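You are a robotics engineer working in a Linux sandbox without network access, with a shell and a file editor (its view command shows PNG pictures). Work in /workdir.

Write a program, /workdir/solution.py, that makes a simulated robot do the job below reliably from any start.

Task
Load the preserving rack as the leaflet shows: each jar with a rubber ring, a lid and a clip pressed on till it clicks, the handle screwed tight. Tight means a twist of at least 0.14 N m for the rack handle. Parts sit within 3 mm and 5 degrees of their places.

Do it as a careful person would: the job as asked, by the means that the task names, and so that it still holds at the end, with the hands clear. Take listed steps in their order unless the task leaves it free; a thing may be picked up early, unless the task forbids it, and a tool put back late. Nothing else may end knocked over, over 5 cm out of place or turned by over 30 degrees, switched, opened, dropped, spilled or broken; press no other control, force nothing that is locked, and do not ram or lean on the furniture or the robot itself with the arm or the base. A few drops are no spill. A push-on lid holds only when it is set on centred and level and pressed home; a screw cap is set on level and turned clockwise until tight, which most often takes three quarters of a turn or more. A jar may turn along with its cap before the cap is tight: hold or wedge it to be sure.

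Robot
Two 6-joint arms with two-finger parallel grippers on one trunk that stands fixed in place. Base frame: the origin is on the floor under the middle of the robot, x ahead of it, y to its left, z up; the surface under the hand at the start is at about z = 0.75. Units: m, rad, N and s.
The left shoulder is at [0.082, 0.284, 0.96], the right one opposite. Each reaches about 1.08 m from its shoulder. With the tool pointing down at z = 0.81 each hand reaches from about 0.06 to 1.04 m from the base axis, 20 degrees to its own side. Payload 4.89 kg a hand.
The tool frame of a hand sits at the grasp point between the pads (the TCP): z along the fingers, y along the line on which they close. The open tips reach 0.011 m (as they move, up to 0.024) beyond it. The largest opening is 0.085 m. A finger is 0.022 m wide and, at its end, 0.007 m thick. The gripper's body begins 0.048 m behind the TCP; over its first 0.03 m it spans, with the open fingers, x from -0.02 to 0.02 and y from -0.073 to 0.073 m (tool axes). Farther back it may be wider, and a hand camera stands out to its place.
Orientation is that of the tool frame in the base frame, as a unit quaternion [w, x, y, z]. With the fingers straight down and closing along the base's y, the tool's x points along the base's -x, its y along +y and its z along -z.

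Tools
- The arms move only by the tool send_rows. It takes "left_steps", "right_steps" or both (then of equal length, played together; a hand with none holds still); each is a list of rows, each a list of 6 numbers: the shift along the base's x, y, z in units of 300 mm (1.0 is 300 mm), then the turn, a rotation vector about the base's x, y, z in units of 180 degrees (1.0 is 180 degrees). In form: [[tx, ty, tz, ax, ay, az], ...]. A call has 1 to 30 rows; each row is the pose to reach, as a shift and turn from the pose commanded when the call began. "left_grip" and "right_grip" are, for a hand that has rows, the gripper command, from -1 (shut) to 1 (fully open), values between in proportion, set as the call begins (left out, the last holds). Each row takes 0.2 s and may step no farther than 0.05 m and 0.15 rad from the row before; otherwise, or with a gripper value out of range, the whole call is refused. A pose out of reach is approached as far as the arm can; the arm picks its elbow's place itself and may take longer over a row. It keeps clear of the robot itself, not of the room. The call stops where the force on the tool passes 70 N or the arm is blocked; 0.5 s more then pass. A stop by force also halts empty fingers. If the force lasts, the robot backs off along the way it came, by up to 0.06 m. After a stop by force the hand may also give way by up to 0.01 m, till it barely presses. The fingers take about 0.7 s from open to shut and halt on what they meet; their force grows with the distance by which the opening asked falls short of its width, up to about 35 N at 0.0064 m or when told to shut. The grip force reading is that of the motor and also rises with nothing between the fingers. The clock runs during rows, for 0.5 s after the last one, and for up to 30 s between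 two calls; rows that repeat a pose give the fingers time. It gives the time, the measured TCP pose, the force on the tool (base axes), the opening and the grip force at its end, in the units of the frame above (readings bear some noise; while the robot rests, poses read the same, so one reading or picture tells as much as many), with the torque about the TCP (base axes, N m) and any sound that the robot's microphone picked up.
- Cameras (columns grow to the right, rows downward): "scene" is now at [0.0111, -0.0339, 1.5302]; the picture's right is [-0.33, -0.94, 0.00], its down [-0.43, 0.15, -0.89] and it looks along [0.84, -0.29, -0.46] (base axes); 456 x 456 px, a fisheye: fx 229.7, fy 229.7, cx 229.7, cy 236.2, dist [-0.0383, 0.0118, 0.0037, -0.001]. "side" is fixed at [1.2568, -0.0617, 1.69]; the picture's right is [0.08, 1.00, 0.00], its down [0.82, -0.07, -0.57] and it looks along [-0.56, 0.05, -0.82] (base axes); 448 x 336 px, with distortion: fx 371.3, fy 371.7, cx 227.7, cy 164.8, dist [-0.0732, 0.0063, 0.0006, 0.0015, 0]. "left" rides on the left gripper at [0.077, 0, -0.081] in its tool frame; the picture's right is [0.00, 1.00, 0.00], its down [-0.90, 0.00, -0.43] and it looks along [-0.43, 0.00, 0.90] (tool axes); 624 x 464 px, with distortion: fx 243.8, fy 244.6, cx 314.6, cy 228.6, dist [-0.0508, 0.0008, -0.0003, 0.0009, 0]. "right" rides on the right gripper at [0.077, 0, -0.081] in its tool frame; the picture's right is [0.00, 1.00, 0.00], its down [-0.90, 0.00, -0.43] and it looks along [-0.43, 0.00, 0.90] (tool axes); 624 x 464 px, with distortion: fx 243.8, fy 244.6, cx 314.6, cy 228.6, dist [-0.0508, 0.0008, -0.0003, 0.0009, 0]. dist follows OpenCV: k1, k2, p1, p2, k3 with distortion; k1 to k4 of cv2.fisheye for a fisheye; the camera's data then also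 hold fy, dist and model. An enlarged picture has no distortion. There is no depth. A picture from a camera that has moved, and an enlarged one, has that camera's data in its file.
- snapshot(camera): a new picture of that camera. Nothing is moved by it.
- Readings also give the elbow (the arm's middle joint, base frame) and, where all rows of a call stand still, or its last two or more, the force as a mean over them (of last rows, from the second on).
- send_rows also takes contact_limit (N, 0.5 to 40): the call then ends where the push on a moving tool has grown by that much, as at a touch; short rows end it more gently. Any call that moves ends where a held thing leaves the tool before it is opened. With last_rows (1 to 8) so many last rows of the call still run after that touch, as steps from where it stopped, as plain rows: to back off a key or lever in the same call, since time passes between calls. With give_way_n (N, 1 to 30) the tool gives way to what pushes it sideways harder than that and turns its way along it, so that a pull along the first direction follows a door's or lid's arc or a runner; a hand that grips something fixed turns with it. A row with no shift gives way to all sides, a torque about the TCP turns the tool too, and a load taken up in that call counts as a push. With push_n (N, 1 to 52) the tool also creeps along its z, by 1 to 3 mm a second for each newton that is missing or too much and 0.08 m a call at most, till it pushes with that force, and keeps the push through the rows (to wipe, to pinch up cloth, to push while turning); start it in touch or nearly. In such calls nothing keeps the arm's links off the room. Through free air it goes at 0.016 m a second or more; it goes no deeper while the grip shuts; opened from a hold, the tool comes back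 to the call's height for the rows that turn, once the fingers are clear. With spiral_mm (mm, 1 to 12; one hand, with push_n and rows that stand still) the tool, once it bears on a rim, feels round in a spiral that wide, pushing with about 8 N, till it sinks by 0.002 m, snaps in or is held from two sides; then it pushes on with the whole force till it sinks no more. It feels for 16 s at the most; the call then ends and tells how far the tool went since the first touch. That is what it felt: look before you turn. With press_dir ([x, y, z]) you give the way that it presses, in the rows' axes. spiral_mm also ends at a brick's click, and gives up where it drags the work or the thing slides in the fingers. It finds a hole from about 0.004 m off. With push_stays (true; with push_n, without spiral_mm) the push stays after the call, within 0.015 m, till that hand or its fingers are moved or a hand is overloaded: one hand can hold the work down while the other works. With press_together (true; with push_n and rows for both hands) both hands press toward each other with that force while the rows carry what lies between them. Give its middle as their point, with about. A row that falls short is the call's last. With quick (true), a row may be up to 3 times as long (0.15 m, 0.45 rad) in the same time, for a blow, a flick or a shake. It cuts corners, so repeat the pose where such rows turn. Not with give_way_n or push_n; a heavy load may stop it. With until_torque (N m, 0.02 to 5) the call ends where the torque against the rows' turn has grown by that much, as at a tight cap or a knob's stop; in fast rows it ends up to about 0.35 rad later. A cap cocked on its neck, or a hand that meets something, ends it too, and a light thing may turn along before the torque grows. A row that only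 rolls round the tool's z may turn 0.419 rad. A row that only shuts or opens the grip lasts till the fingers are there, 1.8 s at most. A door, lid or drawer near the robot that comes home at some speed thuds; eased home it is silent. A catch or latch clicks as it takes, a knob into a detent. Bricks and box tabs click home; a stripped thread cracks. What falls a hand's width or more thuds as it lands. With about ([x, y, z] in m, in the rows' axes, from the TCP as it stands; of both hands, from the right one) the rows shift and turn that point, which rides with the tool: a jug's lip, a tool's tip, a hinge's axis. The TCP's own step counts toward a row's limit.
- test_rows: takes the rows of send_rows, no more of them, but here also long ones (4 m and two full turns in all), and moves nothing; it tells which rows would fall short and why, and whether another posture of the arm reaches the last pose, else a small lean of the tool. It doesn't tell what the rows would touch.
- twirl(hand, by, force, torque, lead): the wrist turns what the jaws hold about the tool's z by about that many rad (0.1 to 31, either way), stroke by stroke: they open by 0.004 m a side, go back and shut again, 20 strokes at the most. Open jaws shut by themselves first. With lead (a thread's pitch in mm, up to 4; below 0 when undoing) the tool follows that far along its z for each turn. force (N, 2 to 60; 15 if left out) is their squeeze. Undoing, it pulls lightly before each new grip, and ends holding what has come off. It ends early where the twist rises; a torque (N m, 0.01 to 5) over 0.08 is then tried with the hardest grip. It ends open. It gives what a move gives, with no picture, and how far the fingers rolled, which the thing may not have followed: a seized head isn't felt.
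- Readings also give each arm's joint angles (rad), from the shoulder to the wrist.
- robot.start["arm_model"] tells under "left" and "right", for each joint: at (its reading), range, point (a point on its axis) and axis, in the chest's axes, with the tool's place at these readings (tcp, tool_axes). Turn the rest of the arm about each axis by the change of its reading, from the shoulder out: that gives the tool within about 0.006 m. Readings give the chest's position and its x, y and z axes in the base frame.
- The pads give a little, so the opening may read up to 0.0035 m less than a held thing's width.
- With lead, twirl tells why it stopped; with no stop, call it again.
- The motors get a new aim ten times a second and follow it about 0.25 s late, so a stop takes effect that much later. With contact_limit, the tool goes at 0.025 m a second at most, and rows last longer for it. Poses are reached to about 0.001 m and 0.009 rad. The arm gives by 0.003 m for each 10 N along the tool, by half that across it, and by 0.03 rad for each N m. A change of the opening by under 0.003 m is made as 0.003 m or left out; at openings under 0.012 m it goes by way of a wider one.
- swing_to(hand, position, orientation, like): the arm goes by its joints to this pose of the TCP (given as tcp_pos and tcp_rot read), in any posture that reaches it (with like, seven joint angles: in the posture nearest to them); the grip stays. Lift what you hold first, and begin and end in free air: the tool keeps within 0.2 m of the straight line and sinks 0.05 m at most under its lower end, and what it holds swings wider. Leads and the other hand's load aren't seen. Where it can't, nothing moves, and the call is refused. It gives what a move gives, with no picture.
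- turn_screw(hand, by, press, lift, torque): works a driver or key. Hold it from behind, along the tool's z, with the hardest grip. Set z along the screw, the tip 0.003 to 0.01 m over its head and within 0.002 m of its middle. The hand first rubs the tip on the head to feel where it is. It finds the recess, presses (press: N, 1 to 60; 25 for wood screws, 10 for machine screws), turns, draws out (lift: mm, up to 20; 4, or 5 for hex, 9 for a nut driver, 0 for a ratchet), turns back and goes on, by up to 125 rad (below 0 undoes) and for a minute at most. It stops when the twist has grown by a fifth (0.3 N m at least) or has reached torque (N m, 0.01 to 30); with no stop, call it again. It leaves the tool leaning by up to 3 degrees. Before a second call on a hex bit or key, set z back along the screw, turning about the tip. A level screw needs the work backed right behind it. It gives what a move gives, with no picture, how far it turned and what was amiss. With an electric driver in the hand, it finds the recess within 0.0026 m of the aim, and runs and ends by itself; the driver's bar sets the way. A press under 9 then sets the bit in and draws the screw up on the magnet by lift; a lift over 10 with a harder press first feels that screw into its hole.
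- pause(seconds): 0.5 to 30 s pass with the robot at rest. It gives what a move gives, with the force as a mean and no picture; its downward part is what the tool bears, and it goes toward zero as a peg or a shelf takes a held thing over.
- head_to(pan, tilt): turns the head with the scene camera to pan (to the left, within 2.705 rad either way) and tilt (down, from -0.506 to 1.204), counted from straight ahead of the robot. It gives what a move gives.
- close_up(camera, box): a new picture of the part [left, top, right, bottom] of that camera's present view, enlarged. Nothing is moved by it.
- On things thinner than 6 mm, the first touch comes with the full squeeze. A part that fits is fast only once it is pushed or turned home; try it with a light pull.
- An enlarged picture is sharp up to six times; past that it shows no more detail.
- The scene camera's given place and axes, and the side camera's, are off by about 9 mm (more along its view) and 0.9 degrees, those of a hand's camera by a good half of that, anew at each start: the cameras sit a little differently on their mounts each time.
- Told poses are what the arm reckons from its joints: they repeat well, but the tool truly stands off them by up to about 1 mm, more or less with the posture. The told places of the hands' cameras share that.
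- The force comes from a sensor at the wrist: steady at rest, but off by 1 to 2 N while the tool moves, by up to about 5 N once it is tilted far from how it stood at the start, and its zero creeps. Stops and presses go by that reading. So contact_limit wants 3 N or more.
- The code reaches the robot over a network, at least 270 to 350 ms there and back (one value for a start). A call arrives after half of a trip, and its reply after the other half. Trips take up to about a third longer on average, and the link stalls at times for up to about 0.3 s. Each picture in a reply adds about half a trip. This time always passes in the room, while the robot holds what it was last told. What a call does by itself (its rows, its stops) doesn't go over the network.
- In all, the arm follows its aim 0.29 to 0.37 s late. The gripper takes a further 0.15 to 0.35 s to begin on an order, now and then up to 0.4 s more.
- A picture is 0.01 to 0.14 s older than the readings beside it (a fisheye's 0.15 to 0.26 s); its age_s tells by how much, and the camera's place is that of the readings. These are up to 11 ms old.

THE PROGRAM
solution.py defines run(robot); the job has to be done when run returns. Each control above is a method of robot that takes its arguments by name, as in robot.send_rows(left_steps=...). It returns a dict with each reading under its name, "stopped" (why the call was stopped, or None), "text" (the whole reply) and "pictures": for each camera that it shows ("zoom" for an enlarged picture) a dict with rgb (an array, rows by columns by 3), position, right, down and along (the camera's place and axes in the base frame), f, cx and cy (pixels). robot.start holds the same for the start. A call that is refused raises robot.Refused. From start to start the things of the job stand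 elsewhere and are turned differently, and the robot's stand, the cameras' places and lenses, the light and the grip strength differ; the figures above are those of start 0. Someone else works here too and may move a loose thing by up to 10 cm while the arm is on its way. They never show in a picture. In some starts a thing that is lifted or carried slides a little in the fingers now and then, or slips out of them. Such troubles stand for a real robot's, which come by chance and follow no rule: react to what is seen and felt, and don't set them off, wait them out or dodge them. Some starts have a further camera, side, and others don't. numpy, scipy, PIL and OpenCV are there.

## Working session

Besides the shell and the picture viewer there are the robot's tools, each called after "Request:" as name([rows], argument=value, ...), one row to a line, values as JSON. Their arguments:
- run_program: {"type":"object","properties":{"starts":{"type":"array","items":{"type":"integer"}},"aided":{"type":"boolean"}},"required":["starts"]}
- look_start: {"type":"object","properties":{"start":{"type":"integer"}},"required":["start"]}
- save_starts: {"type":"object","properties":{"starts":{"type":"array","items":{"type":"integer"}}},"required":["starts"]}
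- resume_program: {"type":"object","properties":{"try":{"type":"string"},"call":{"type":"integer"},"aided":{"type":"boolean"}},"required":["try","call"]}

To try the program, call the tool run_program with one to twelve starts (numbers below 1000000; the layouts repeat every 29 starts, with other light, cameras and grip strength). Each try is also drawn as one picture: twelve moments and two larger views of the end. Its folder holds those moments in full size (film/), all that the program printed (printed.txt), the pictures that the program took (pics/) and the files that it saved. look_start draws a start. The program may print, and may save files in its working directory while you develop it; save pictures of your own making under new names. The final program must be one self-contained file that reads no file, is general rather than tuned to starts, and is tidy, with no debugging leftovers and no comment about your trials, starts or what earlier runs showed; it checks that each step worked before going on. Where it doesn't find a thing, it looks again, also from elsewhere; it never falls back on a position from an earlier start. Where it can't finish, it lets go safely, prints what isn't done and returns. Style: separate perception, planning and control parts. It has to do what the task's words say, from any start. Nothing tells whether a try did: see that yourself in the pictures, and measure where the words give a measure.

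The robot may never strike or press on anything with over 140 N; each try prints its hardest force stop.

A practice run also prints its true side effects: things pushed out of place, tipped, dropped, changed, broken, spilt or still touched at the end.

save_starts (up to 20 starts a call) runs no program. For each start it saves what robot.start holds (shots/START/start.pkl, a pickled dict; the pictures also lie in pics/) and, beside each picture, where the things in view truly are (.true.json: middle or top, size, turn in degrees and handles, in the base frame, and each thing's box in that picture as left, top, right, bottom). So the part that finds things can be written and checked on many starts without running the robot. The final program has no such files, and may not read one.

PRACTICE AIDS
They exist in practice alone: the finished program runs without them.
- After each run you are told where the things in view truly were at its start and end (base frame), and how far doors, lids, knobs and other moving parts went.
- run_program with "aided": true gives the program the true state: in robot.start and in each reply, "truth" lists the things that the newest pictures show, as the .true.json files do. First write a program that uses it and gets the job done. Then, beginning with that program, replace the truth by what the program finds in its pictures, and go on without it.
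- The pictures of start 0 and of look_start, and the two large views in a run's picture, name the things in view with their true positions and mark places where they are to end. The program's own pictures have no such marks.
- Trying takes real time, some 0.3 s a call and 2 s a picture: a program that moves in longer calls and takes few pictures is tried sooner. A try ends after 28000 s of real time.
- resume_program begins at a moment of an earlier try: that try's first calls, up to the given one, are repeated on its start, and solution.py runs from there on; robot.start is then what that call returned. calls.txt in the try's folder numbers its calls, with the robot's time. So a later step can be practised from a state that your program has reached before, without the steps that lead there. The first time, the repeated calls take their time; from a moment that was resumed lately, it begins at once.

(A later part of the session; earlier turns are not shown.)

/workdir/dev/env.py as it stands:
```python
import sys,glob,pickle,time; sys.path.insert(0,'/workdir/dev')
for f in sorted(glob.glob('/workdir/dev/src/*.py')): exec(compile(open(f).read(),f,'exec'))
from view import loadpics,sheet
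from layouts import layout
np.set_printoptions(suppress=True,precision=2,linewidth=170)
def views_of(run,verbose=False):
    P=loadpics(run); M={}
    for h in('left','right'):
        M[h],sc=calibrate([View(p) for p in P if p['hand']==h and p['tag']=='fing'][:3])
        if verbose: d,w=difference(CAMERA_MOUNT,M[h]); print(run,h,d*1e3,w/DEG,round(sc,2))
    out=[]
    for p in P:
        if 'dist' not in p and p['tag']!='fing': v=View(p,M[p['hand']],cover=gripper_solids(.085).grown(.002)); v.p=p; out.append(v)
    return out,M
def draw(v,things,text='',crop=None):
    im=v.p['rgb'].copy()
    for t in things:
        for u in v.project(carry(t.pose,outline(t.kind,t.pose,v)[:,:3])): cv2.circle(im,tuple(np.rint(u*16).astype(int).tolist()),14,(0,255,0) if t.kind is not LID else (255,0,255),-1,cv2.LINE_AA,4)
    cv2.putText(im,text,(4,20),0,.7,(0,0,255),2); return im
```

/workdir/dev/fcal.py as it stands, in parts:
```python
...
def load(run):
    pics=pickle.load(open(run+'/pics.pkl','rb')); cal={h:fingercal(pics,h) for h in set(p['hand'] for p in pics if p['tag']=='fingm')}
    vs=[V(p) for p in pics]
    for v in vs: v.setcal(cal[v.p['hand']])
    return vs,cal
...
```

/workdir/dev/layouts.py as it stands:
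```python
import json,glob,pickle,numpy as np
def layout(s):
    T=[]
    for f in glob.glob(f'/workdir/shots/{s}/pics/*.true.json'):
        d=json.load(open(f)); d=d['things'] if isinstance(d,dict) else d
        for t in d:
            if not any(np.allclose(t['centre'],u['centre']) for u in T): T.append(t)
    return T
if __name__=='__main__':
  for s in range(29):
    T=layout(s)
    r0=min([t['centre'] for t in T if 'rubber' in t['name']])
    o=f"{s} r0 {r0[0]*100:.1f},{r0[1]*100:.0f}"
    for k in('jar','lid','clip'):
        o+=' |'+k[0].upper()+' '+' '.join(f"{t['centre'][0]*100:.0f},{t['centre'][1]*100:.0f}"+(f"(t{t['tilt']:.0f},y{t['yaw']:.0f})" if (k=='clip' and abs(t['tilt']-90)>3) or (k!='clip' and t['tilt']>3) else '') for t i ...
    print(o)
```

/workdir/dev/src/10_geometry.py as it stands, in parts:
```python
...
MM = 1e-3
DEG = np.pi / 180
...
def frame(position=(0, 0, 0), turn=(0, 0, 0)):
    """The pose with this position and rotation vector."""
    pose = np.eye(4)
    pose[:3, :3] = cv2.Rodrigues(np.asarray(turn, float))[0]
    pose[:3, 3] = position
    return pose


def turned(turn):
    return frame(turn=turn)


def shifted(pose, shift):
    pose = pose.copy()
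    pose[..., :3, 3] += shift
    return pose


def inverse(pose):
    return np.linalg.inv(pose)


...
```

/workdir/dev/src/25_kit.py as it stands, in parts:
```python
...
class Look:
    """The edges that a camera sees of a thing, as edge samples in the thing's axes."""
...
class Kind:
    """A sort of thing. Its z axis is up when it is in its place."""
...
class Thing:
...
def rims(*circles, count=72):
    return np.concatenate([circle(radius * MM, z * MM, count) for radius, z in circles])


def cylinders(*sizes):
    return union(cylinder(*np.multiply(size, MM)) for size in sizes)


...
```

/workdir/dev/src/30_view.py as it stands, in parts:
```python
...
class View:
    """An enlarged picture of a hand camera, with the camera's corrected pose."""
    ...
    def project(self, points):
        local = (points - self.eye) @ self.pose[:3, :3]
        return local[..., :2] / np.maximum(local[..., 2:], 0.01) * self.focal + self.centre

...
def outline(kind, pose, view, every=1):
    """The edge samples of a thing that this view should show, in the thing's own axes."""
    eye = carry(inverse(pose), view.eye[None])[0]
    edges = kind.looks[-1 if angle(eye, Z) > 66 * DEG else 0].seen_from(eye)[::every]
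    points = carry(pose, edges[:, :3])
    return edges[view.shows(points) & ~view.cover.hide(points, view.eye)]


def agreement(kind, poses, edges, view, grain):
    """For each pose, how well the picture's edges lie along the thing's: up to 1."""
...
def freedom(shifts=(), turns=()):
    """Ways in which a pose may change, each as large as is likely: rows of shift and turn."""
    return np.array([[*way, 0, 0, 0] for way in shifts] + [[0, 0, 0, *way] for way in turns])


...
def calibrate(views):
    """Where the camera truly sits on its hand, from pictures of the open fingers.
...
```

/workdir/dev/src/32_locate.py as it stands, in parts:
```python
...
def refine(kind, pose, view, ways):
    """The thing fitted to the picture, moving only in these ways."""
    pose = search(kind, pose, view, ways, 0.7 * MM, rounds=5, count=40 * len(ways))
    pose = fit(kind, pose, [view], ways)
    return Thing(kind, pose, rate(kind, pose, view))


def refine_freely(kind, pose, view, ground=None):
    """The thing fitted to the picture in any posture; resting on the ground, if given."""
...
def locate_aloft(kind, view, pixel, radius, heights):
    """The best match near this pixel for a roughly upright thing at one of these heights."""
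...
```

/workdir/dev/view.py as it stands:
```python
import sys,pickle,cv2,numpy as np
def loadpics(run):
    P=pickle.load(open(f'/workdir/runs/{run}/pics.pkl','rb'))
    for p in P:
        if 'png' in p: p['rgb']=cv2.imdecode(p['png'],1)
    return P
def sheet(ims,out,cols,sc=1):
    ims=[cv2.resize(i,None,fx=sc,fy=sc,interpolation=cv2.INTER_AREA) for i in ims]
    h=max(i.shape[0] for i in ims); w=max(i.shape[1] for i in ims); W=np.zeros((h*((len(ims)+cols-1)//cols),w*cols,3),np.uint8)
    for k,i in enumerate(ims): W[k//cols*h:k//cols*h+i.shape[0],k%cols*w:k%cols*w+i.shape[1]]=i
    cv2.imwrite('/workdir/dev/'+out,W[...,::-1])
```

```bash
cd /workdir/dev; cat > /tmp/v3.py <<'E'
exec(open('/workdir/dev/env.py').read())
for s in (2,9,4,5,23):
    vs,M=views_of(f'010_start{s}'); A=[v for v in vs if v.p['tag']=='all']
    R=sorted([t['centre'] for t in layout(s) if 'ring' in t['name']])
    E=np.array([refine(RING,frame(np.array(c)+[0,0,.0005]),A[1],LEVEL_WAYS[:2]).position-c for c in R])*1e3
    print(s,E[:,0],E[:,1])
for s in (2,9,11,23,4):
    vs,M=views_of(f'011_start{s}')
    r0=np.array(min([t['centre'] for t in layout(s) if 'ring' in t['name']])); c=np.array([r0[0]+.155,r0[1]+.17,.767])
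    for v in vs:
        if v.p['tag']=='rack':
            r=refine(RACK,frame(c),v,freedom([X*2*MM,Y*2*MM,Z*5*MM],[Z*2*DEG])); print(s,v.p['hand'],(r.position-c)*1e3,round(r.score,2),(v.eye-c)*1e3); last=(v,r)
v,r=last
im=draw(v,[r]); sheet([cv2.resize(v.p['rgb'],None,fx=1.5,fy=1.5),cv2.resize(im,None,fx=1.5,fy=1.5)],'a.png',2)
E
OMP_NUM_THREADS=1 python3 /tmp/v3.py
```

```text
2 [-6.78  0.16 -0.1  -0.01 -0.1  -0.01 -0.34 -0.01] [-3.5   1.3   0.72 -0.03  0.89 -0.03  0.38 -0.03]
9 [ 5.15 -1.11 -1.34 -0.01 -1.68 -0.01 -2.17 -0.01] [-0.96  0.14  0.48 -0.03  0.6  -0.03  0.59 -0.03]
4 [-0.01 -0.91 -0.93 -0.01 -0.99 -0.01 -0.01 -1.16] [-0.03  0.95  0.93 -0.03  0.8  -0.03 -0.03  0.61]
5 [-0.15 -0.01 -0.41 -0.01 -0.01 -0.65 -0.01 -1.  ] [-0.13 -0.03 -0.35 -0.03 -0.03 -0.37 -0.03 -0.44]
23 [-0.22  1.16  1.   -0.01  1.02  0.69 -0.01 -0.01] [ 0.2   0.64  0.59 -0.03  0.55  0.49 -0.03 -0.03]
2 right [-4.33  1.53  3.09] -0.07 [  -6.24 -321.57  246.83]
2 right [0.01 0.01 0.04] 0.0 [  14.15 -217.95  296.23]
9 right [0.01 0.01 0.04] 0.0 [ -45.48 -273.36  236.84]
9 right [0.01 0.01 0.04] 0.0 [  37.58 -339.34  286.75]
11 right [ 3.48 -1.2   5.94] 0.2 [ -63.66 -243.09  228.98]
11 right [ 2.35 -2.81  3.11] 0.22 [ -48.68 -174.41  286.76]
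23 right [0.01 0.01 0.04] 0.0 [  -6.01 -322.67  248.88]
23 right [0.01 0.01 0.04] 0.0 [  12.18 -235.14  298.76]
4 right [0.01 0.01 0.04] 0.0 [ -64.61 -512.26  227.71]
4 right [0.01 0.01 0.04] 0.0 [ -51.16 -456.    284.96]
```

View /workdir/dev/a.png

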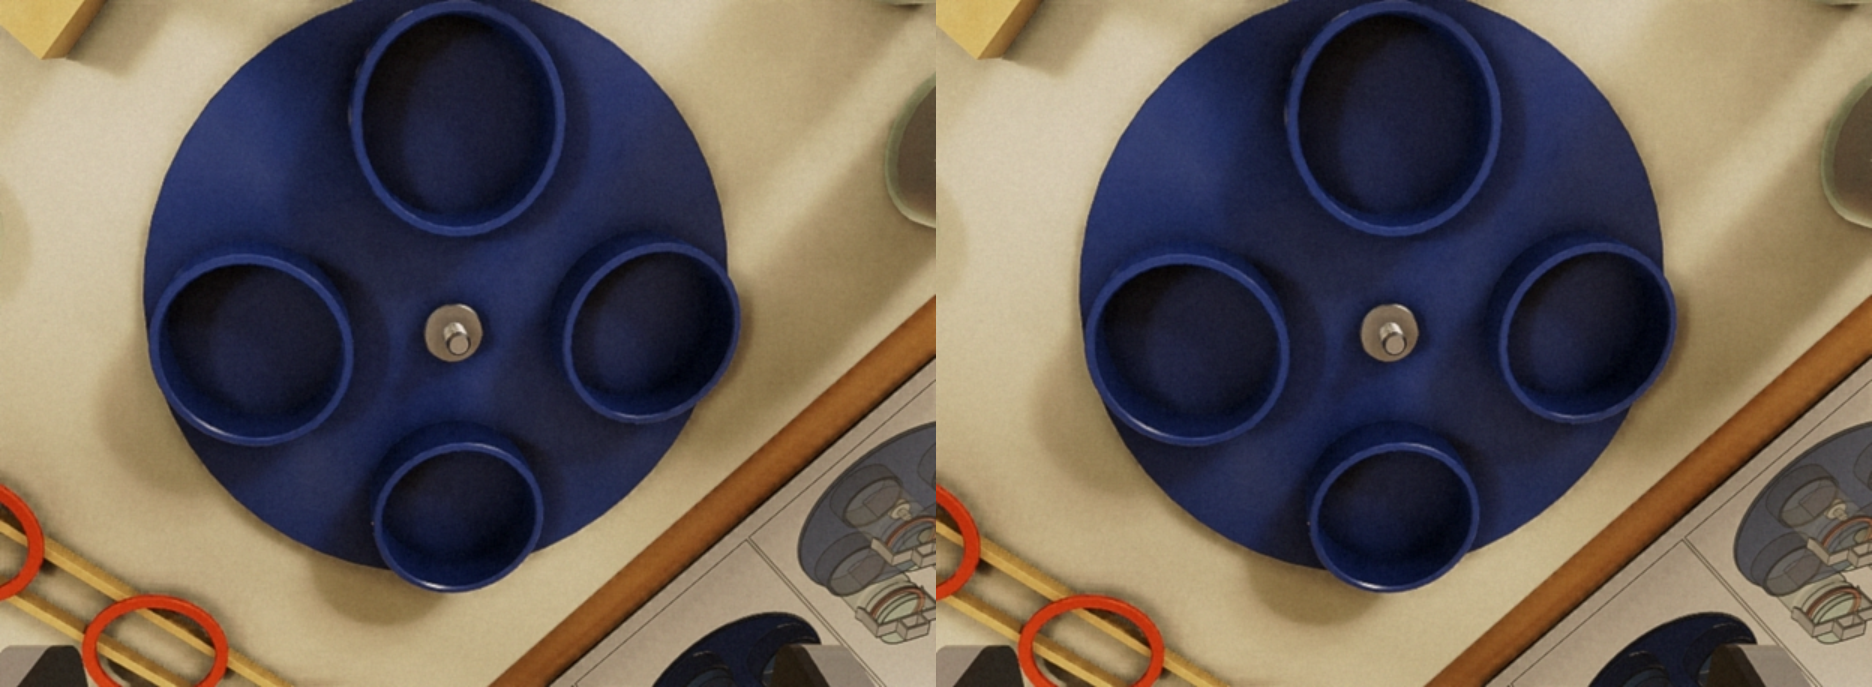

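```bash
cd /workdir/dev; sed -i "s/'ring' in t/'rubber' in t/g" /tmp/v3.py; OMP_NUM_THREADS=1 python3 /tmp/v3.py
```

```text
2 [ 0.16 -0.1  -0.1  -0.34] [1.3  0.72 0.89 0.38]
9 [-1.11 -1.34 -1.68 -2.17] [0.14 0.48 0.6  0.59]
4 [-0.91 -0.93 -0.99 -1.16] [0.95 0.93 0.8  0.61]
5 [-0.15 -0.41 -0.65 -1.  ] [-0.13 -0.35 -0.37 -0.44]
23 [1.16 1.   1.02 0.69] [0.64 0.59 0.55 0.49]
2 right [ 0.57  0.19 -1.34] 0.9 [-65.24 -40.57 246.83]
2 right [ 0.15  0.33 -1.35] 0.91 [-44.85  63.05 296.23]
9 right [-0.95 -0.85 -2.17] 0.9 [-74.48  -8.36 236.84]
9 right [-0.89 -0.98 -2.12] 0.9 [  8.58 -74.34 286.75]
11 right [-0.4  -0.66 -1.81] 0.9 [-117.66  -30.09  228.98]
11 right [-0.56 -0.37 -2.15] 0.91 [-102.68   38.59  286.76]
23 right [ 1.3  -0.38 -0.73] 0.9 [-68.01 -31.67 248.88]
23 right [ 0.81 -0.1  -1.24] 0.9 [-49.82  55.86 298.76]
4 right [-0.    0.1  -0.39] 0.89 [-103.61  -23.26  227.71]
4 right [-0.42  0.04 -0.98] 0.9 [-90.16  33.   284.96]
```

```bash
cd /workdir; ls runs/011_start4/pics | head -8; cat runs/011_start4/pics/$(ls runs/011_start4/pics | grep json | sed -n 6p) | head -c 900; echo; head -c 600 runs/011_start4/calls.txt; df -h /workdir | tail -1; du -sh runs; python3 - <<'E'
import pickle
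for s in (0,3,7,12,20,28):
    d=pickle.load(open(f'/workdir/shots/{s}/start.pkl','rb')); print(s,list(d['pictures']),[(d['pictures'][h]['f'],d['pictures'][h]['cx'],d['pictures'][h]['cy'],d['pictures'][h]['dist'][0],d['pictures'][h]['rgb'].shape) for h in('left','right')],d['chest position'])
E
grep -h -i -A0 "snap\|twirl\|twist" runs/009_start22/log.txt runs/008_start26/log.txt | cut -c1-330 | head -20
```

```text
000_left.json
000_left.png
000_right.json
000_right.png
000_scene.json
000_scene.png
000_side.json
000_side.png
{"position": [0.3429, 0.4995, 1.0615], "right": [0.0013, 1.0, -0.0013], "down": [0.903, -0.0006, 0.4296], "along": [0.4296, -0.0017, -0.903], "f": 1031.6, "cx": 726.4, "cy": -48.1, "age_s": 0.052}
1 3.2 s send_rows
2 3.5 s close_up
3 4.0 s close_up
4 4.5 s close_up
5 9.0 s send_rows
6 9.3 s close_up
7 9.8 s close_up
8 10.2 s close_up
9 15.0 s send_rows
10 15.3 s close_up
11 19.0 s send_rows
12 19.3 s close_up
13 22.6 s send_rows
14 22.9 s close_up
15 27.8 s send_rows
16 28.1 s close_up
17 32.4 s send_rows
18 32.7 s close_up
19 36.9 s send_rows
20 37.2 s close_up
21 41.5 s send_rows
22 41.8 s close_up
23 45.7 s send_rows
24 46.0 s close_up
25 49.7 s send_rows
26 50.0 s close_up
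27 53.3 s send_rows
28 53.6 s close_up
29 57.7 s send_rows
30 58.0 s close_up
31 61.8 s send_rows
32 62.0 s clo/dev/vda        252G  2.6G   79G   4% /
1.1G	runs
0 ['scene', 'right', 'left', 'side'] [(243.8, 314.6, 228.6, np.float64(-0.0508), (464, 624, 3)), (243.8, 314.6, 228.6, np.float64(-0.0508), (464, 624, 3))] [0.0, 0.0001, 0.96]
3 ['scene', 'right', 'left', 'side'] [(243.8, 314.6, 228.6, np.float64(-0.0508), (464, 624, 3)), (243.8, 314.6, 228.6, np.float64(-0.0508), (464, 624, 3))] [-0.0, 0.0, 0.9602]
7 ['scene', 'right', 'left', 'side'] [(243.8, 314.6, 228.6, np.float64(-0.0508), (464, 624, 3)), (243.8, 314.6, 228.6, np.float64(-0.0508), (464, 624, 3))] [0.0, 0.0001, 0.96]
12 ['scene', 'right', 'left', 'side'] [(243.8, 314.6, 228.6, np.float64(-0.0508), (464, 624, 3)), (243.8, 314.6, 228.6, np.float64(-0.0508), (464, 624, 3))] [0.0001, 0.0, 0.9602]
20 ['scene', 'right', 'left', 'side'] [(243.8, 314.6, 228.6, np.float64(-0.0508), (464, 624, 3)), (243.8, 314.6, 228.6, np.float64(-0.0508), (464, 624, 3))] [-0.0, 0.0001, 0.9599]
28 ['scene', 'right', 'left', 'side'] [(243.8, 314.6, 228.6, np.float64(-0.0508), (464, 624, 3)), (243.8, 314.6, 228.6, np.float64(-0.0508), (464, 624, 3))] [0.0, -0.0001, 0.9599]
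press t 177.6 [0.7848, 0.0164, 0.8879] F [-4.5, 2.1, 25.9] T [0.1, 0.24, 0.0] w 0.022 36.1 None ['heard: snap']
```

```bash
cd /workdir/dev; cat old.py; cat > /tmp/v4.py <<'E'
import sys; sys.path.insert(0,'/workdir/dev')
from view import *
for r in ('008_start26','009_start22','009_start16'):
    P=pickle.load(open(f'/workdir/runs/{r}/pics.pkl','rb')); print(r,[p['tag'] for p in P])
ims=[]
for r in ('008_start26','009_start22'):
    P=pickle.load(open(f'/workdir/runs/{r}/pics.pkl','rb'))
    ims+=[p['rgb'] for p in P if 'box' in p and any(k in p['tag'] for k in('held','hover','on','hand'))]
sheet(ims[:20],'a.png',5,.6)
E
python3 /tmp/v4.py
```

```text
"views from old runs, with the old finger calibration"
import sys,glob; sys.path.insert(0,'/workdir/dev')
import fcal,view as vw,fit0
def oldviews(run,G):
    pics=vw.loadpics(run)
    for p in pics:
        if p['tag']=='fing' and 'box' in p: p['tag']='fingm' if p['box'][0]==140 else 'fingz'
    cal={}
    for h in('left','right'):
        f=[p for p in pics if p['hand']==h and p['tag']=='fingz'][:2]+[p for p in pics if p['hand']==h and p['tag']=='fingm'][:1]
        if len(f)==3:
            c=fcal.fingercal(f,h); M=G['CAMERA_MOUNT']; cal[h]=G['nudged'](M,c[:3],c[3:])
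    out=[]
    for p in pics:
        if 'dist' in p or p['hand'] not in cal: continue
        v=G['View'](p,cal[p['hand']]); v.p=p; out.append(v)
    return out,cal
008_start26 ['fing', 'fingz', 'fingz', 'fingm', 'fing', 'fingz', 'fingz', 'fingm', 'side', 'sidez', 'side', 'sidez', '', 'handle', '', 'handle', '', 'handle', '', 'jar', 'held', 'jarheld', 'held', '', 'jarwell', '', 'ringgrip', '', 'ringgrip', '', 'ringgrip', '', 'ringgrip', '', 'ringhover', '', 'ringdown', '', 'ringon', '', 'lid', '', 'lidhover', '', 'liddown', '', 'lidon', '', 'clip', '', 'clipheld', '', 'cliphover', '', 'clipdown', '', 'clipdown', '', 'clipon']
009_start22 ['fing', 'fingz', 'fingz', 'fingm', '', 'ringgrip', '', 'ringheld', '', 'ringhover', '', 'ringdown', '', 'ringon', '', 'ringgrip', '', 'ringheld', '', 'ringhover', '', 'ringdown', '', 'ringon', '', 'handle', '', 'handle', '', 'handle', '', 'handle', '', 'handle', '', 'handle', '', 'handle', '', 'handle', '', 'handle', 'end']
009_start16 ['fing', 'fingz', 'fingz', 'fingm', '', 'ringgrip', '', 'ringheld', '', 'ringhover', '', 'ringdown', '', 'ringon', '', 'ringgrip', '', 'ringheld', '', 'ringhover', '', 'ringdown', '', 'ringon', '', 'handle', '', 'handle', '', 'handle', '', 'handle', '', 'handle', '', 'handle', 'end']
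```

View /workdir/dev/a.png

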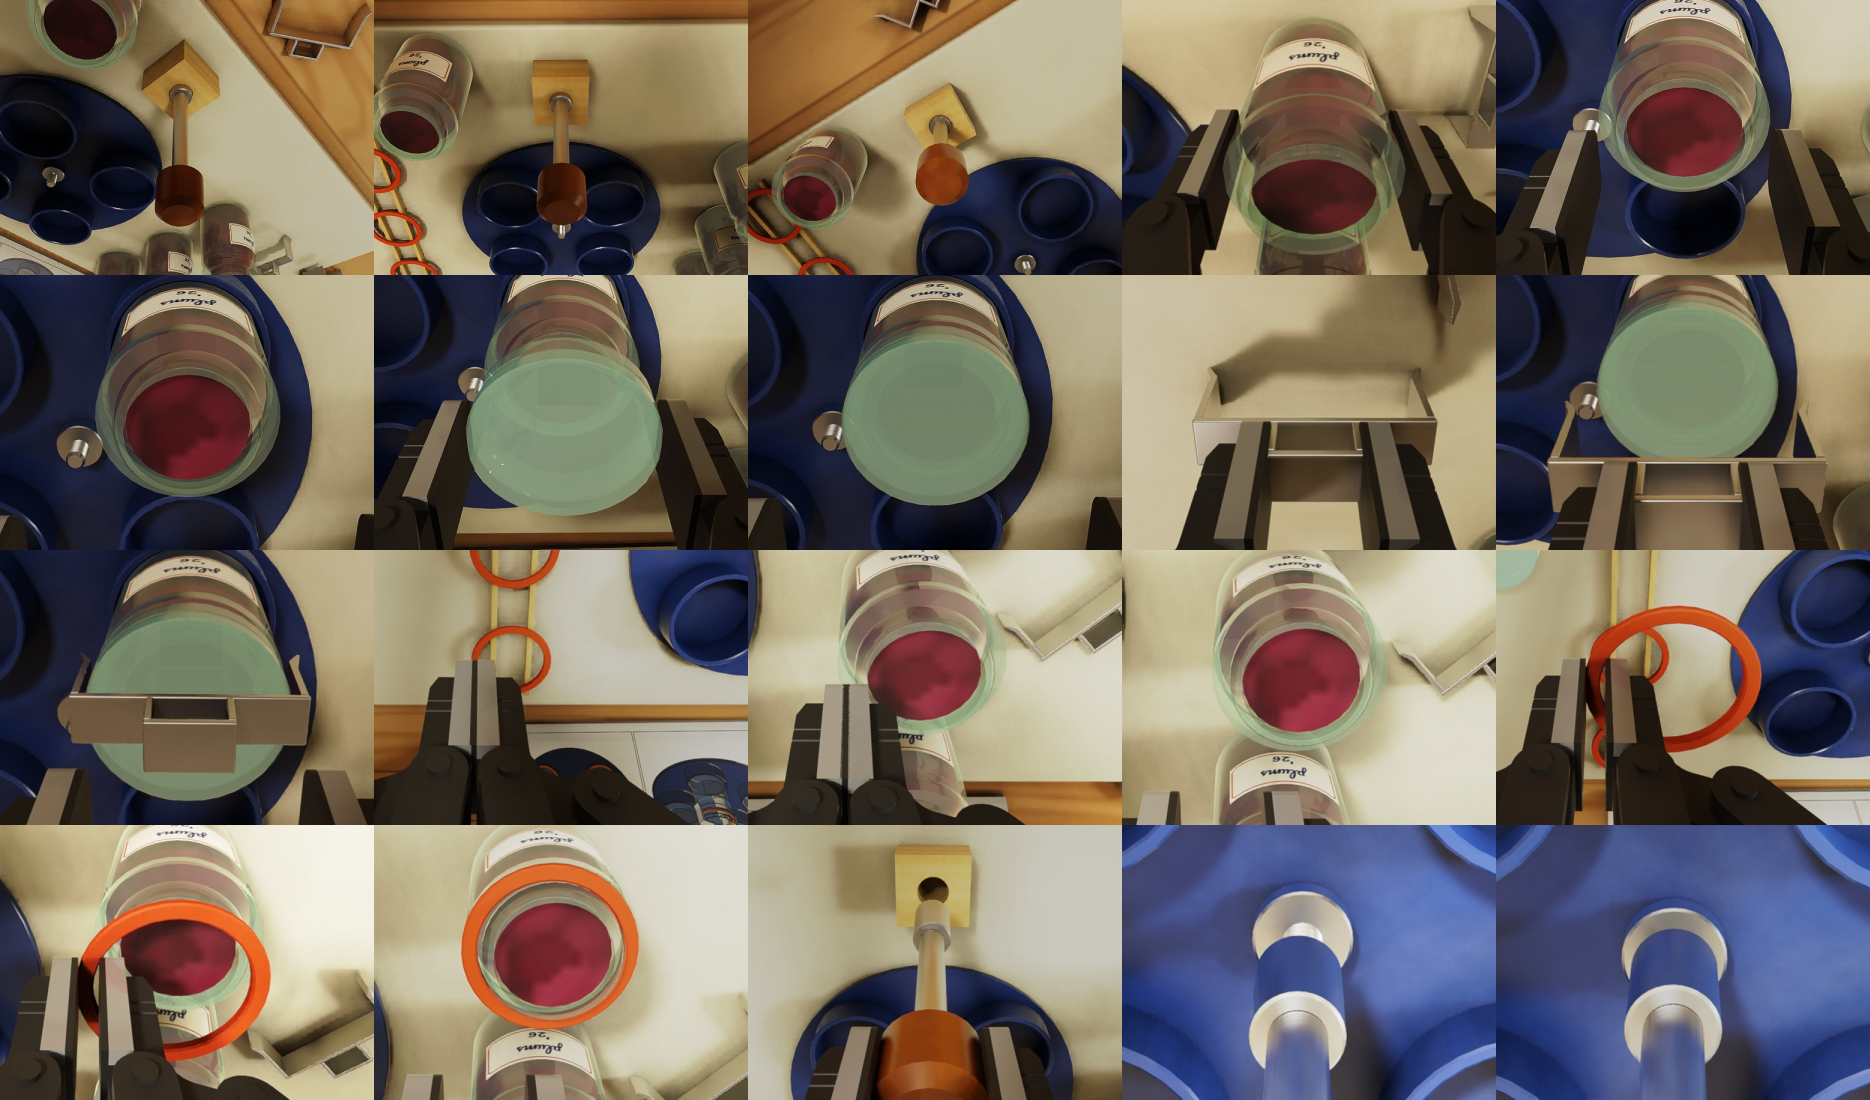

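```bash
cd /workdir/dev; cat > /tmp/v5.py <<'E'
exec(open('/workdir/dev/env.py').read())
from scipy.optimize import minimize
def opt(f,x0,st):
    x=np.array(x0,float); st=np.array(st,float)
    for g in(1.0,.5,.25,.12):
        r=minimize(lambda d:-f(x+d*st*g,g*MM),np.zeros(len(x)),method='Powell',options=dict(xtol=.03,ftol=1e-3,maxfev=250),bounds=[(-3,3)]*len(x)); x=x+r.x*st*g
    return x,-r.fun
ims=[]
for s in (2,9,11,23,4):
    vs,M=views_of(f'011_start{s}')
    r0=np.array(min([t['centre'] for t in layout(s) if 'rubber' in t['name']])); c=np.array([r0[0]+.155,r0[1]+.17,.767])
    V=[v for v in vs if v.p['tag']=='rack']; R=[refine(RACK,frame(c),v,freedom([X*2*MM,Y*2*MM,Z*2*MM],[Z*2*DEG])).pose for v in V]
    def f(x,g):
        K=Kind('b',cylinders((1,0,1)),(Look(rims((x[0],x[1]),(x[2],x[3])),cylinders((x[2]-.1,0,x[3]-.1))),),ANY_COLOUR)
        return np.mean([agreement(K,p[None],outline(K,p,v),v,g*.5)[0] for v,p in zip(V,R)])
    print(s,'boss',*opt(f,[10,6,4,20],[.5,1.5,.4,1.5]))
    V=[v for v in vs if v.p['tag']=='handle']
    H=[locate_aloft(HANDLE,v,v.project(c+[-.155,0,.115]),.01,[.882]) for v in V]
    print('   handle',[((h.position-c)*1e3,round(h.tilt/DEG,1),round(h.score,2)) for h in H]); ims+=[draw(v,[h]) for v,h in zip(V,H)]
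sheet(ims[:6],'a.png',3,1)
E
OMP_NUM_THREADS=1 python3 /tmp/v5.py; cat /workdir/runs/009_start22/log.txt | tail -22 | cut -c1-230
```

```text
2 boss [10.14  6.27  2.69 19.84] 0.7964905171904978
   handle [(array([-153.58,    0.68,  113.25]), np.float64(0.0), np.float64(0.67)), (array([-154.21,    1.83,  110.97]), np.float64(0.0), np.float64(0.73))]
9 boss [10.04  6.32  2.8  19.52] 0.8357084658438694
   handle [(array([-154.94,   -0.31,  113.29]), np.float64(0.0), np.float64(0.69)), (array([-155.14,   -1.3 ,  111.79]), np.float64(0.0), np.float64(0.64))]
11 boss [10.33  6.56  2.7  19.72] 0.7865212444293388
   handle [(array([-154.16,    0.19,  112.28]), np.float64(0.0), np.float64(0.64)), (array([-155.  ,    1.4 ,  110.55]), np.float64(0.0), np.float64(0.73))]
23 boss [10.12  6.33  2.7  19.57] 0.810768178059595
   handle [(array([-152.83,    0.03,  112.71]), np.float64(0.0), np.float64(0.6)), (array([-154.68,    0.93,  111.09]), np.float64(0.0), np.float64(0.73))]
4 boss [10.14  6.43  2.82 19.43] 0.7910435787624379
   handle [(array([-154.29,    0.58,  113.36]), np.float64(0.0), np.float64(0.65)), (array([-154.55,    1.27,  112.51]), np.float64(0.0), np.float64(0.76))]
grip t 53.9 [0.7554, -0.3734, 0.7932] F [1.0, 0.2, 0.2] T [-0.04, 0.14, 0.01] w 0.0069 42.3 []
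lift t 57.3 [0.7541, -0.3728, 0.9302] F [0.1, -0.1, 0.1] T [0.02, 0.02, 0.02] w 0.0069 42.7 []
truth rubber ring [0.754, -0.349, 0.907] -90.0 0 [0.906, 0.909]
down 8 0.0015 t 69.3 [0.7568, -0.0348, 0.8713] F [0.1, 0.1, 1.1] T [0.02, 0.06, 0.01] w 0.0069 43.3 ['stopped in row 16 (right hand): the force on the tool changed by as much as']
truth rubber ring [0.757, -0.015, 0.847] -90.0 5 [0.842, 0.851]
truth rubber ring [0.755, -0.016, 0.838] -89.0 0 [0.837, 0.84]
truth plum jar [0.755, -0.015, 0.804] -90.0 0 [0.762, 0.846]
knob t 84.7 [0.6749, -0.1796, 0.8956] F [0.4, 0.3, 0.3] T [-0.03, 0.04, 0.02] w 0.0279 42.8 []
lift t 86.9 [0.675, -0.1797, 0.9562] F [1.1, 0.8, -1.7] T [-0.11, 0.15, 0.0] w 0.0279 42.8 []
on stud t 95.2 [0.8299, -0.18, 0.9128] F [-0.2, -0.1, -1.5] T [0.01, 0.05, 0.02] w 0.0279 43.2 ['stopped in row 8 (right hand): the force on the tool changed by as much as ']
turn t 100.5 [0.8301, -0.1801, 0.9123] F [-0.5, 0.3, 3.1] T [-0.12, 0.16, 0.05] w 0.0279 42.4 []
2.536
turn t 115.2 [0.8299, -0.1801, 0.9098] F [-0.3, -0.4, 3.8] T [-0.04, 0.15, 0.04] w 0.0276 43.0 []
2.536
turn t 130.1 [0.8297, -0.1806, 0.9073] F [-5.5, -1.1, 4.5] T [0.08, 0.12, 0.04] w 0.0276 42.5 []
2.532
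turn t 145.2 [0.8299, -0.1802, 0.9045] F [0.3, -0.3, 6.8] T [0.02, 0.21, 0.05] w 0.0279 42.7 []
2.538
turn t 159.8 [0.8302, -0.1801, 0.9016] F [0.0, -0.2, 3.7] T [0.02, 0.16, 0.03] w 0.0273 42.9 []
2.534
turn t 174.6 [0.83, -0.18, 0.899] F [0.1, 1.0, 4.2] T [-0.08, 0.13, 0.05] w 0.0276 42.9 []
2.534
```

View /workdir/dev/a.png

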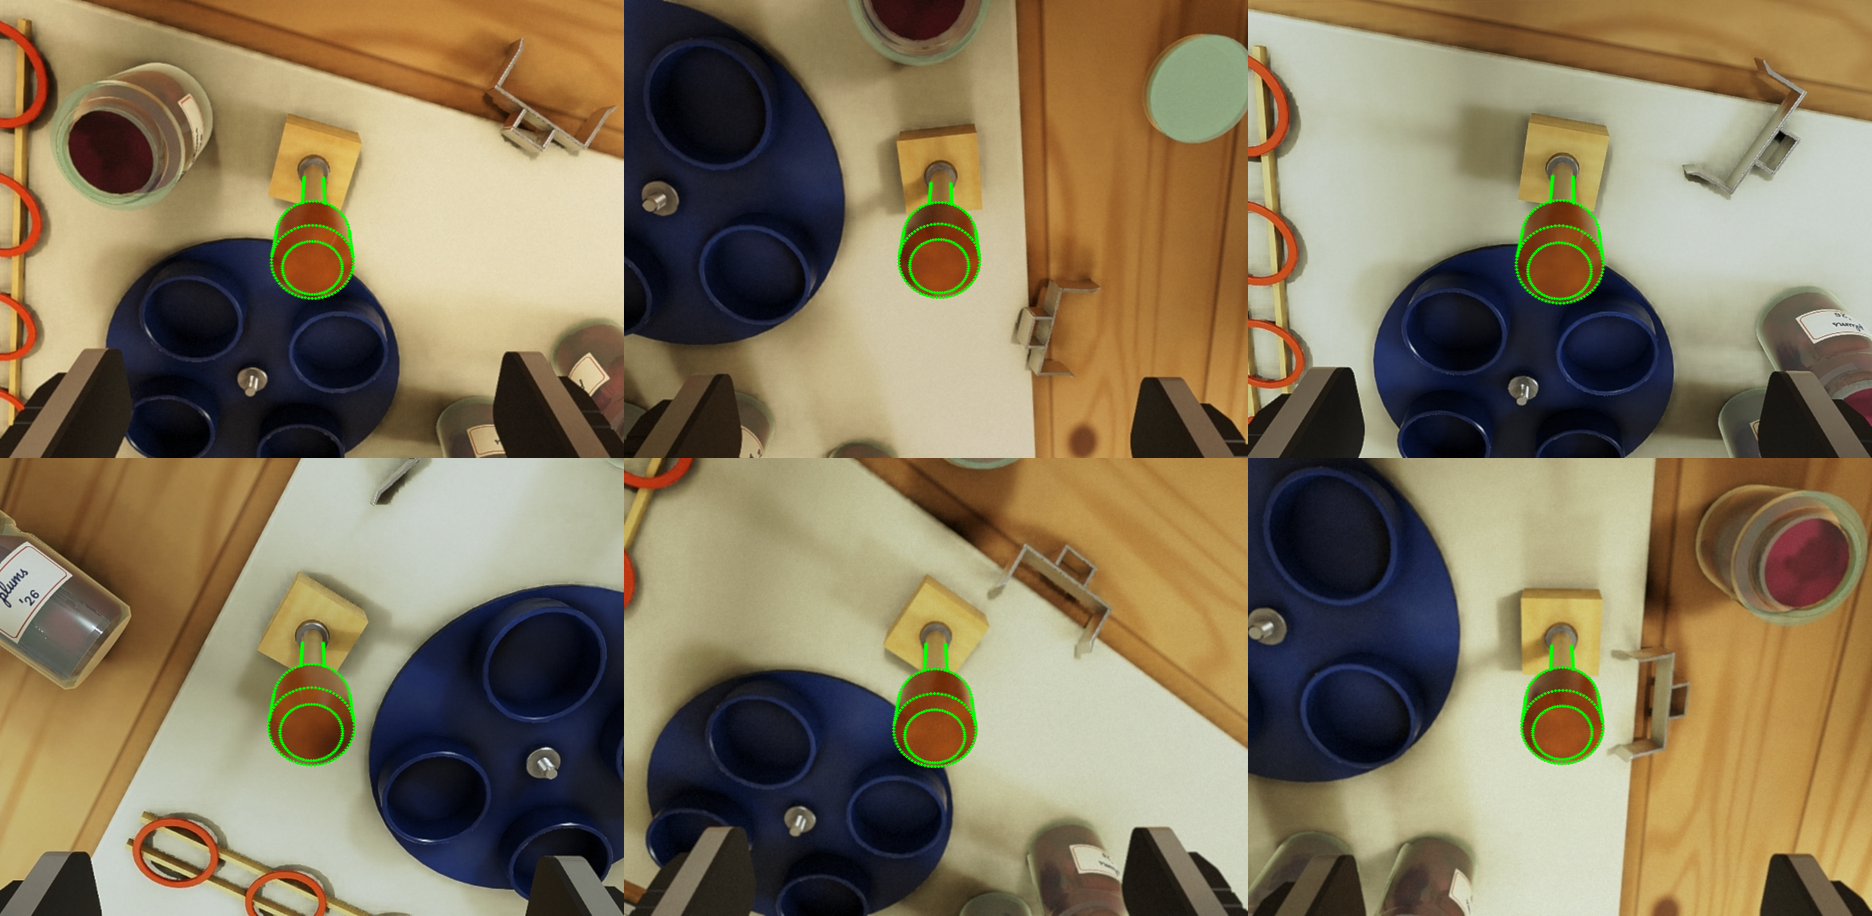

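```bash
cd /workdir; tail -14 runs/009_start16/log.txt | cut -c1-260; cat runs/009_start22/printed.txt | tail -5 | cut -c1-600; grep -n -A22 "knob" runs/009_start22/solution.py | tail -26 | cut -c1-220; cd dev; cat > /tmp/v4.py <<'E'
import sys; sys.path.insert(0,'/workdir/dev')
from view import *
ims=[]
for r in ('009_start22','009_start16'):
    P=pickle.load(open(f'/workdir/runs/{r}/pics.pkl','rb'))
    ims+=[p['rgb'] for p in P if 'box' in p and p['tag']=='handle']
sheet(ims[:20],'a.png',5,.6)
E
python3 /tmp/v4.py
```

```text
fingers rolled: 12.008
strokes: 5
twirl t 210.0 [0.831, -0.1799, 0.9091] F [-0.1, -0.8, 0.2] T [0.13, 0.0, 0.01] w 0.0416 0.0 ['fingers rolled: 0.942', 'strokes: 3', 'stopped: the twist at the wrist rose to the torque asked for']
[0.13, 0.0, 0.01]
right_gripper_width: 0.0416
right_grip_force: 0.0
right_joint angles: [0.14, 0.848, 0.0, 0.949, 1.782, 1.585, 0.075]
right_elbow: [0.3749, -0.369, 1.2411]
chest position: [0.0, -0.0001, 0.9599]
chest axes: [[1.0, 0.0, 0.0], [0.0, 1.0, 0.0], [0.0, 0.0, 1.0]]
head pan, tilt: [0.054, 1.093]
fingers rolled: 0.942
strokes: 3
stopped: the twist at the wrist rose to the torque asked for
74:    b.move(R,Hd+[0,0,0.1],D,grip=0.045); b.move(R,Hd,D,step=0.02,hold=2); b.move(R,grip=0,hold=4); b.say(R,'knob')
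75-    b.move(R,Hd+[0,0,0.06],D,step=0.02,hold=2); b.say(R,'lift'); b.snap(R); b.zoom(R,Hd-[0,0,0.02],0.05,'handle')
76-    b.move(R,S+[0,0,0.06],D); b.move(R,S+[0,0,0.03],D,hold=2); b.snap(R); b.zoom(R,[0.83,-0.18,0.79],0.025,'handle')
77-    b.move(R,S+[var*0.001,0,0.0],D,step=0.002,contact_limit=4); b.say(R,'on stud'); b.snap(R); b.zoom(R,[0.83,-0.18,0.78],0.025,'handle')
78-    if var==0:
79-      for k in range(3):
80-        b.last=robot.twirl(hand=R,by=12.0,force=30,torque=0.2,lead=1.25); b.say(R,'twirl'); log(b.last['text'][-400:]); b.snap(R); b.zoom(R,[0.83,-0.18,0.78],0.025,'handle')
81-    else:
82-      for k in range(6):
83-        p,Q=b.pose(R)
84-        rows=[[0,0,0,0,0,-0.15*(i+1)/np.pi] for i in range(16)]
85-        b.last=robot.send_rows(right_steps=rows,push_n=5,until_torque=0.22); b.say(R,'turn'); log(b.last['right_joint angles'][6])
86-        b.move(R,grip=0.042,hold=3); b.move(R,None,D); b.snap(R); b.zoom(R,[0.83,-0.18,0.78],0.025,'handle'); b.move(R,grip=0,hold=3)
87-      b.move(R,grip=0.042,hold=3)
88-    p,_=b.pose(R); b.move(R,p+[0,0,0.08],hold=2); b.snap(R,'end')
89-    b.save()
```

View /workdir/dev/a.png

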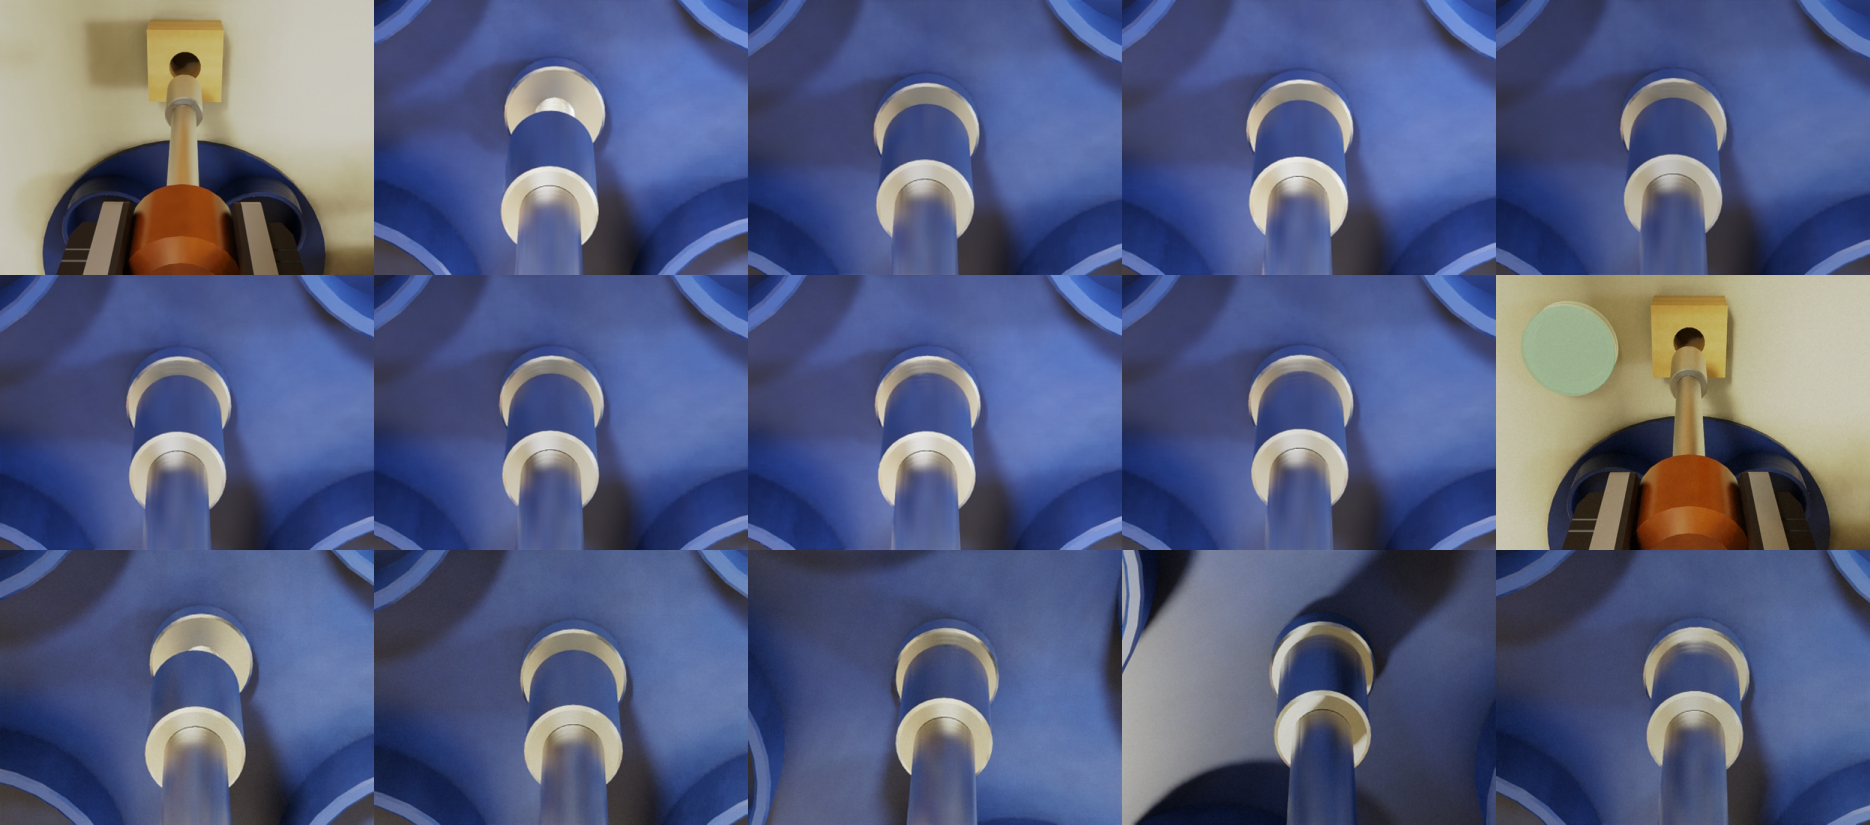

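```bash
cd /workdir/dev; cat > /tmp/v6.py <<'E'
exec(open('/tmp/v5.py').read().split('ims=[]')[0])
import old,view as vw
_l=vw.loadpics
ims=[]
for run in('009_start22','009_start16'):
    P=pickle.load(open(f'/workdir/runs/{run}/pics.pkl','rb'))
    f=[p for p in P if p['tag']=='fingm']+[p for p in P if p['tag']=='fingz']
    M,sc=calibrate([View(p) for p in f]); V=[View(p,M) for p in P if p['tag']=='handle' and 'box' in p]
    for k in(2,-1):
        v=V[k]; v.p=dict(rgb=(np.exp(v.log)-12).clip(0,255).astype(np.uint8))
        def mk(x): return Kind('b',cylinders((1,0,1)),(Look(rims((10.1,6.3),(x[2],x[3]),(x[2],x[4]),(x[5],x[3])),cylinders((x[2]-.1,x[4]+.1,x[3]-.1),(x[5]-.1,x[3],100)),walls=((x[2],x[4],x[2],x[3]),(x[5],x[3],x[5],60))),),ANY_COLOUR)
        def f(x,g):
            K=mk(x); p=frame([.83+x[0]*MM,-.18+x[1]*MM,.767]); return agreement(K,p[None],outline(K,p,v),v,g*.5)[0]
        x,sc=opt(f,[0,0,7.5,30 if k==2 else 26,12 if k==2 else 8,4.7],[.7,.7,.3,1.5,1.5,.3]); print(run,k,x,round(sc,2),'tcp',v.tool[2,3]*1e3-767)
        ims.append(draw(v,[Thing(mk(x),frame([.83+x[0]*MM,-.18+x[1]*MM,.767]))]))
    v=V[0]; h=refine_freely(HANDLE,shifted(v.tool@turned(X*np.pi),-Z*.015),v); print((inverse(v.tool)@h.pose)[:3,3]*1e3,h.tilt/DEG,h.score)
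sheet(ims,'a.png',4,.7)
E
OMP_NUM_THREADS=1 python3 /tmp/v6.py
```

```text
Traceback (most recent call last):
  File "/tmp/v6.py", line 2, in <module>
    import old,view as vw
  File "/workdir/dev/old.py", line 3, in <module>
    import fcal,view as vw,fit0
  File "/workdir/dev/fcal.py", line 1, in <module>
    from cal4 import *
  File "/workdir/dev/cal4.py", line 3, in <module>
    rc=pickle.load(open('dev/rackcal.pkl','rb'))
                   ~~~~^^^^^^^^^^^^^^^^^^^^^^^^
FileNotFoundError: [Errno 2] No such file or directory: 'dev/rackcal.pkl'
```

View /workdir/dev/a.png

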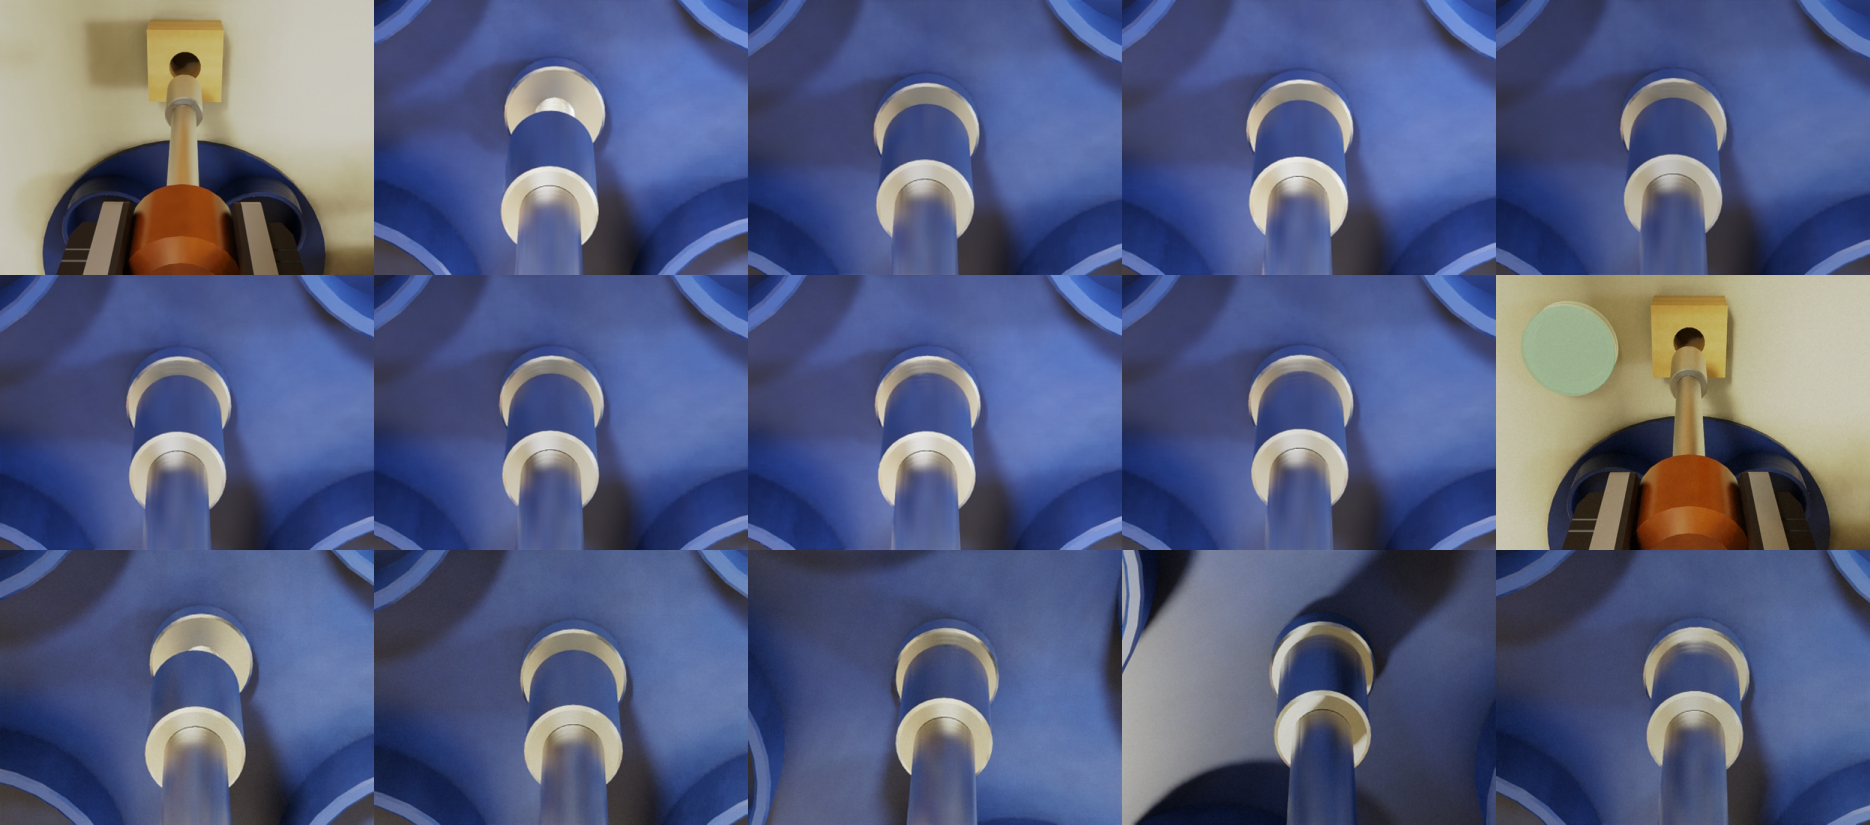

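```bash
cd /workdir/dev; sed -i '/^import old/d;/^_l=/d' /tmp/v6.py; OMP_NUM_THREADS=1 python3 /tmp/v6.py
```

```text
009_start22 2 [-0.21 -0.55  7.99 32.72 12.62  4.98] 0.6 tcp 145.6308706727075
009_start22 -1 [-0.14 -0.45  8.01 30.32  9.62  4.97] 0.59 tcp 129.19758049912377
[-0.49 -0.05 13.58] 0.5604666945510187 0.6436829563362192
009_start16 2 [ 0.97  0.47  8.   32.53 12.49  4.99] 0.6 tcp 145.5888861195516
009_start16 -1 [ 1.2   0.47  8.05 26.9   7.8   4.98] 0.57 tcp 141.8453756280943
[-0.48  0.04 13.43] 0.24727309165587616 0.6349532873072135
```

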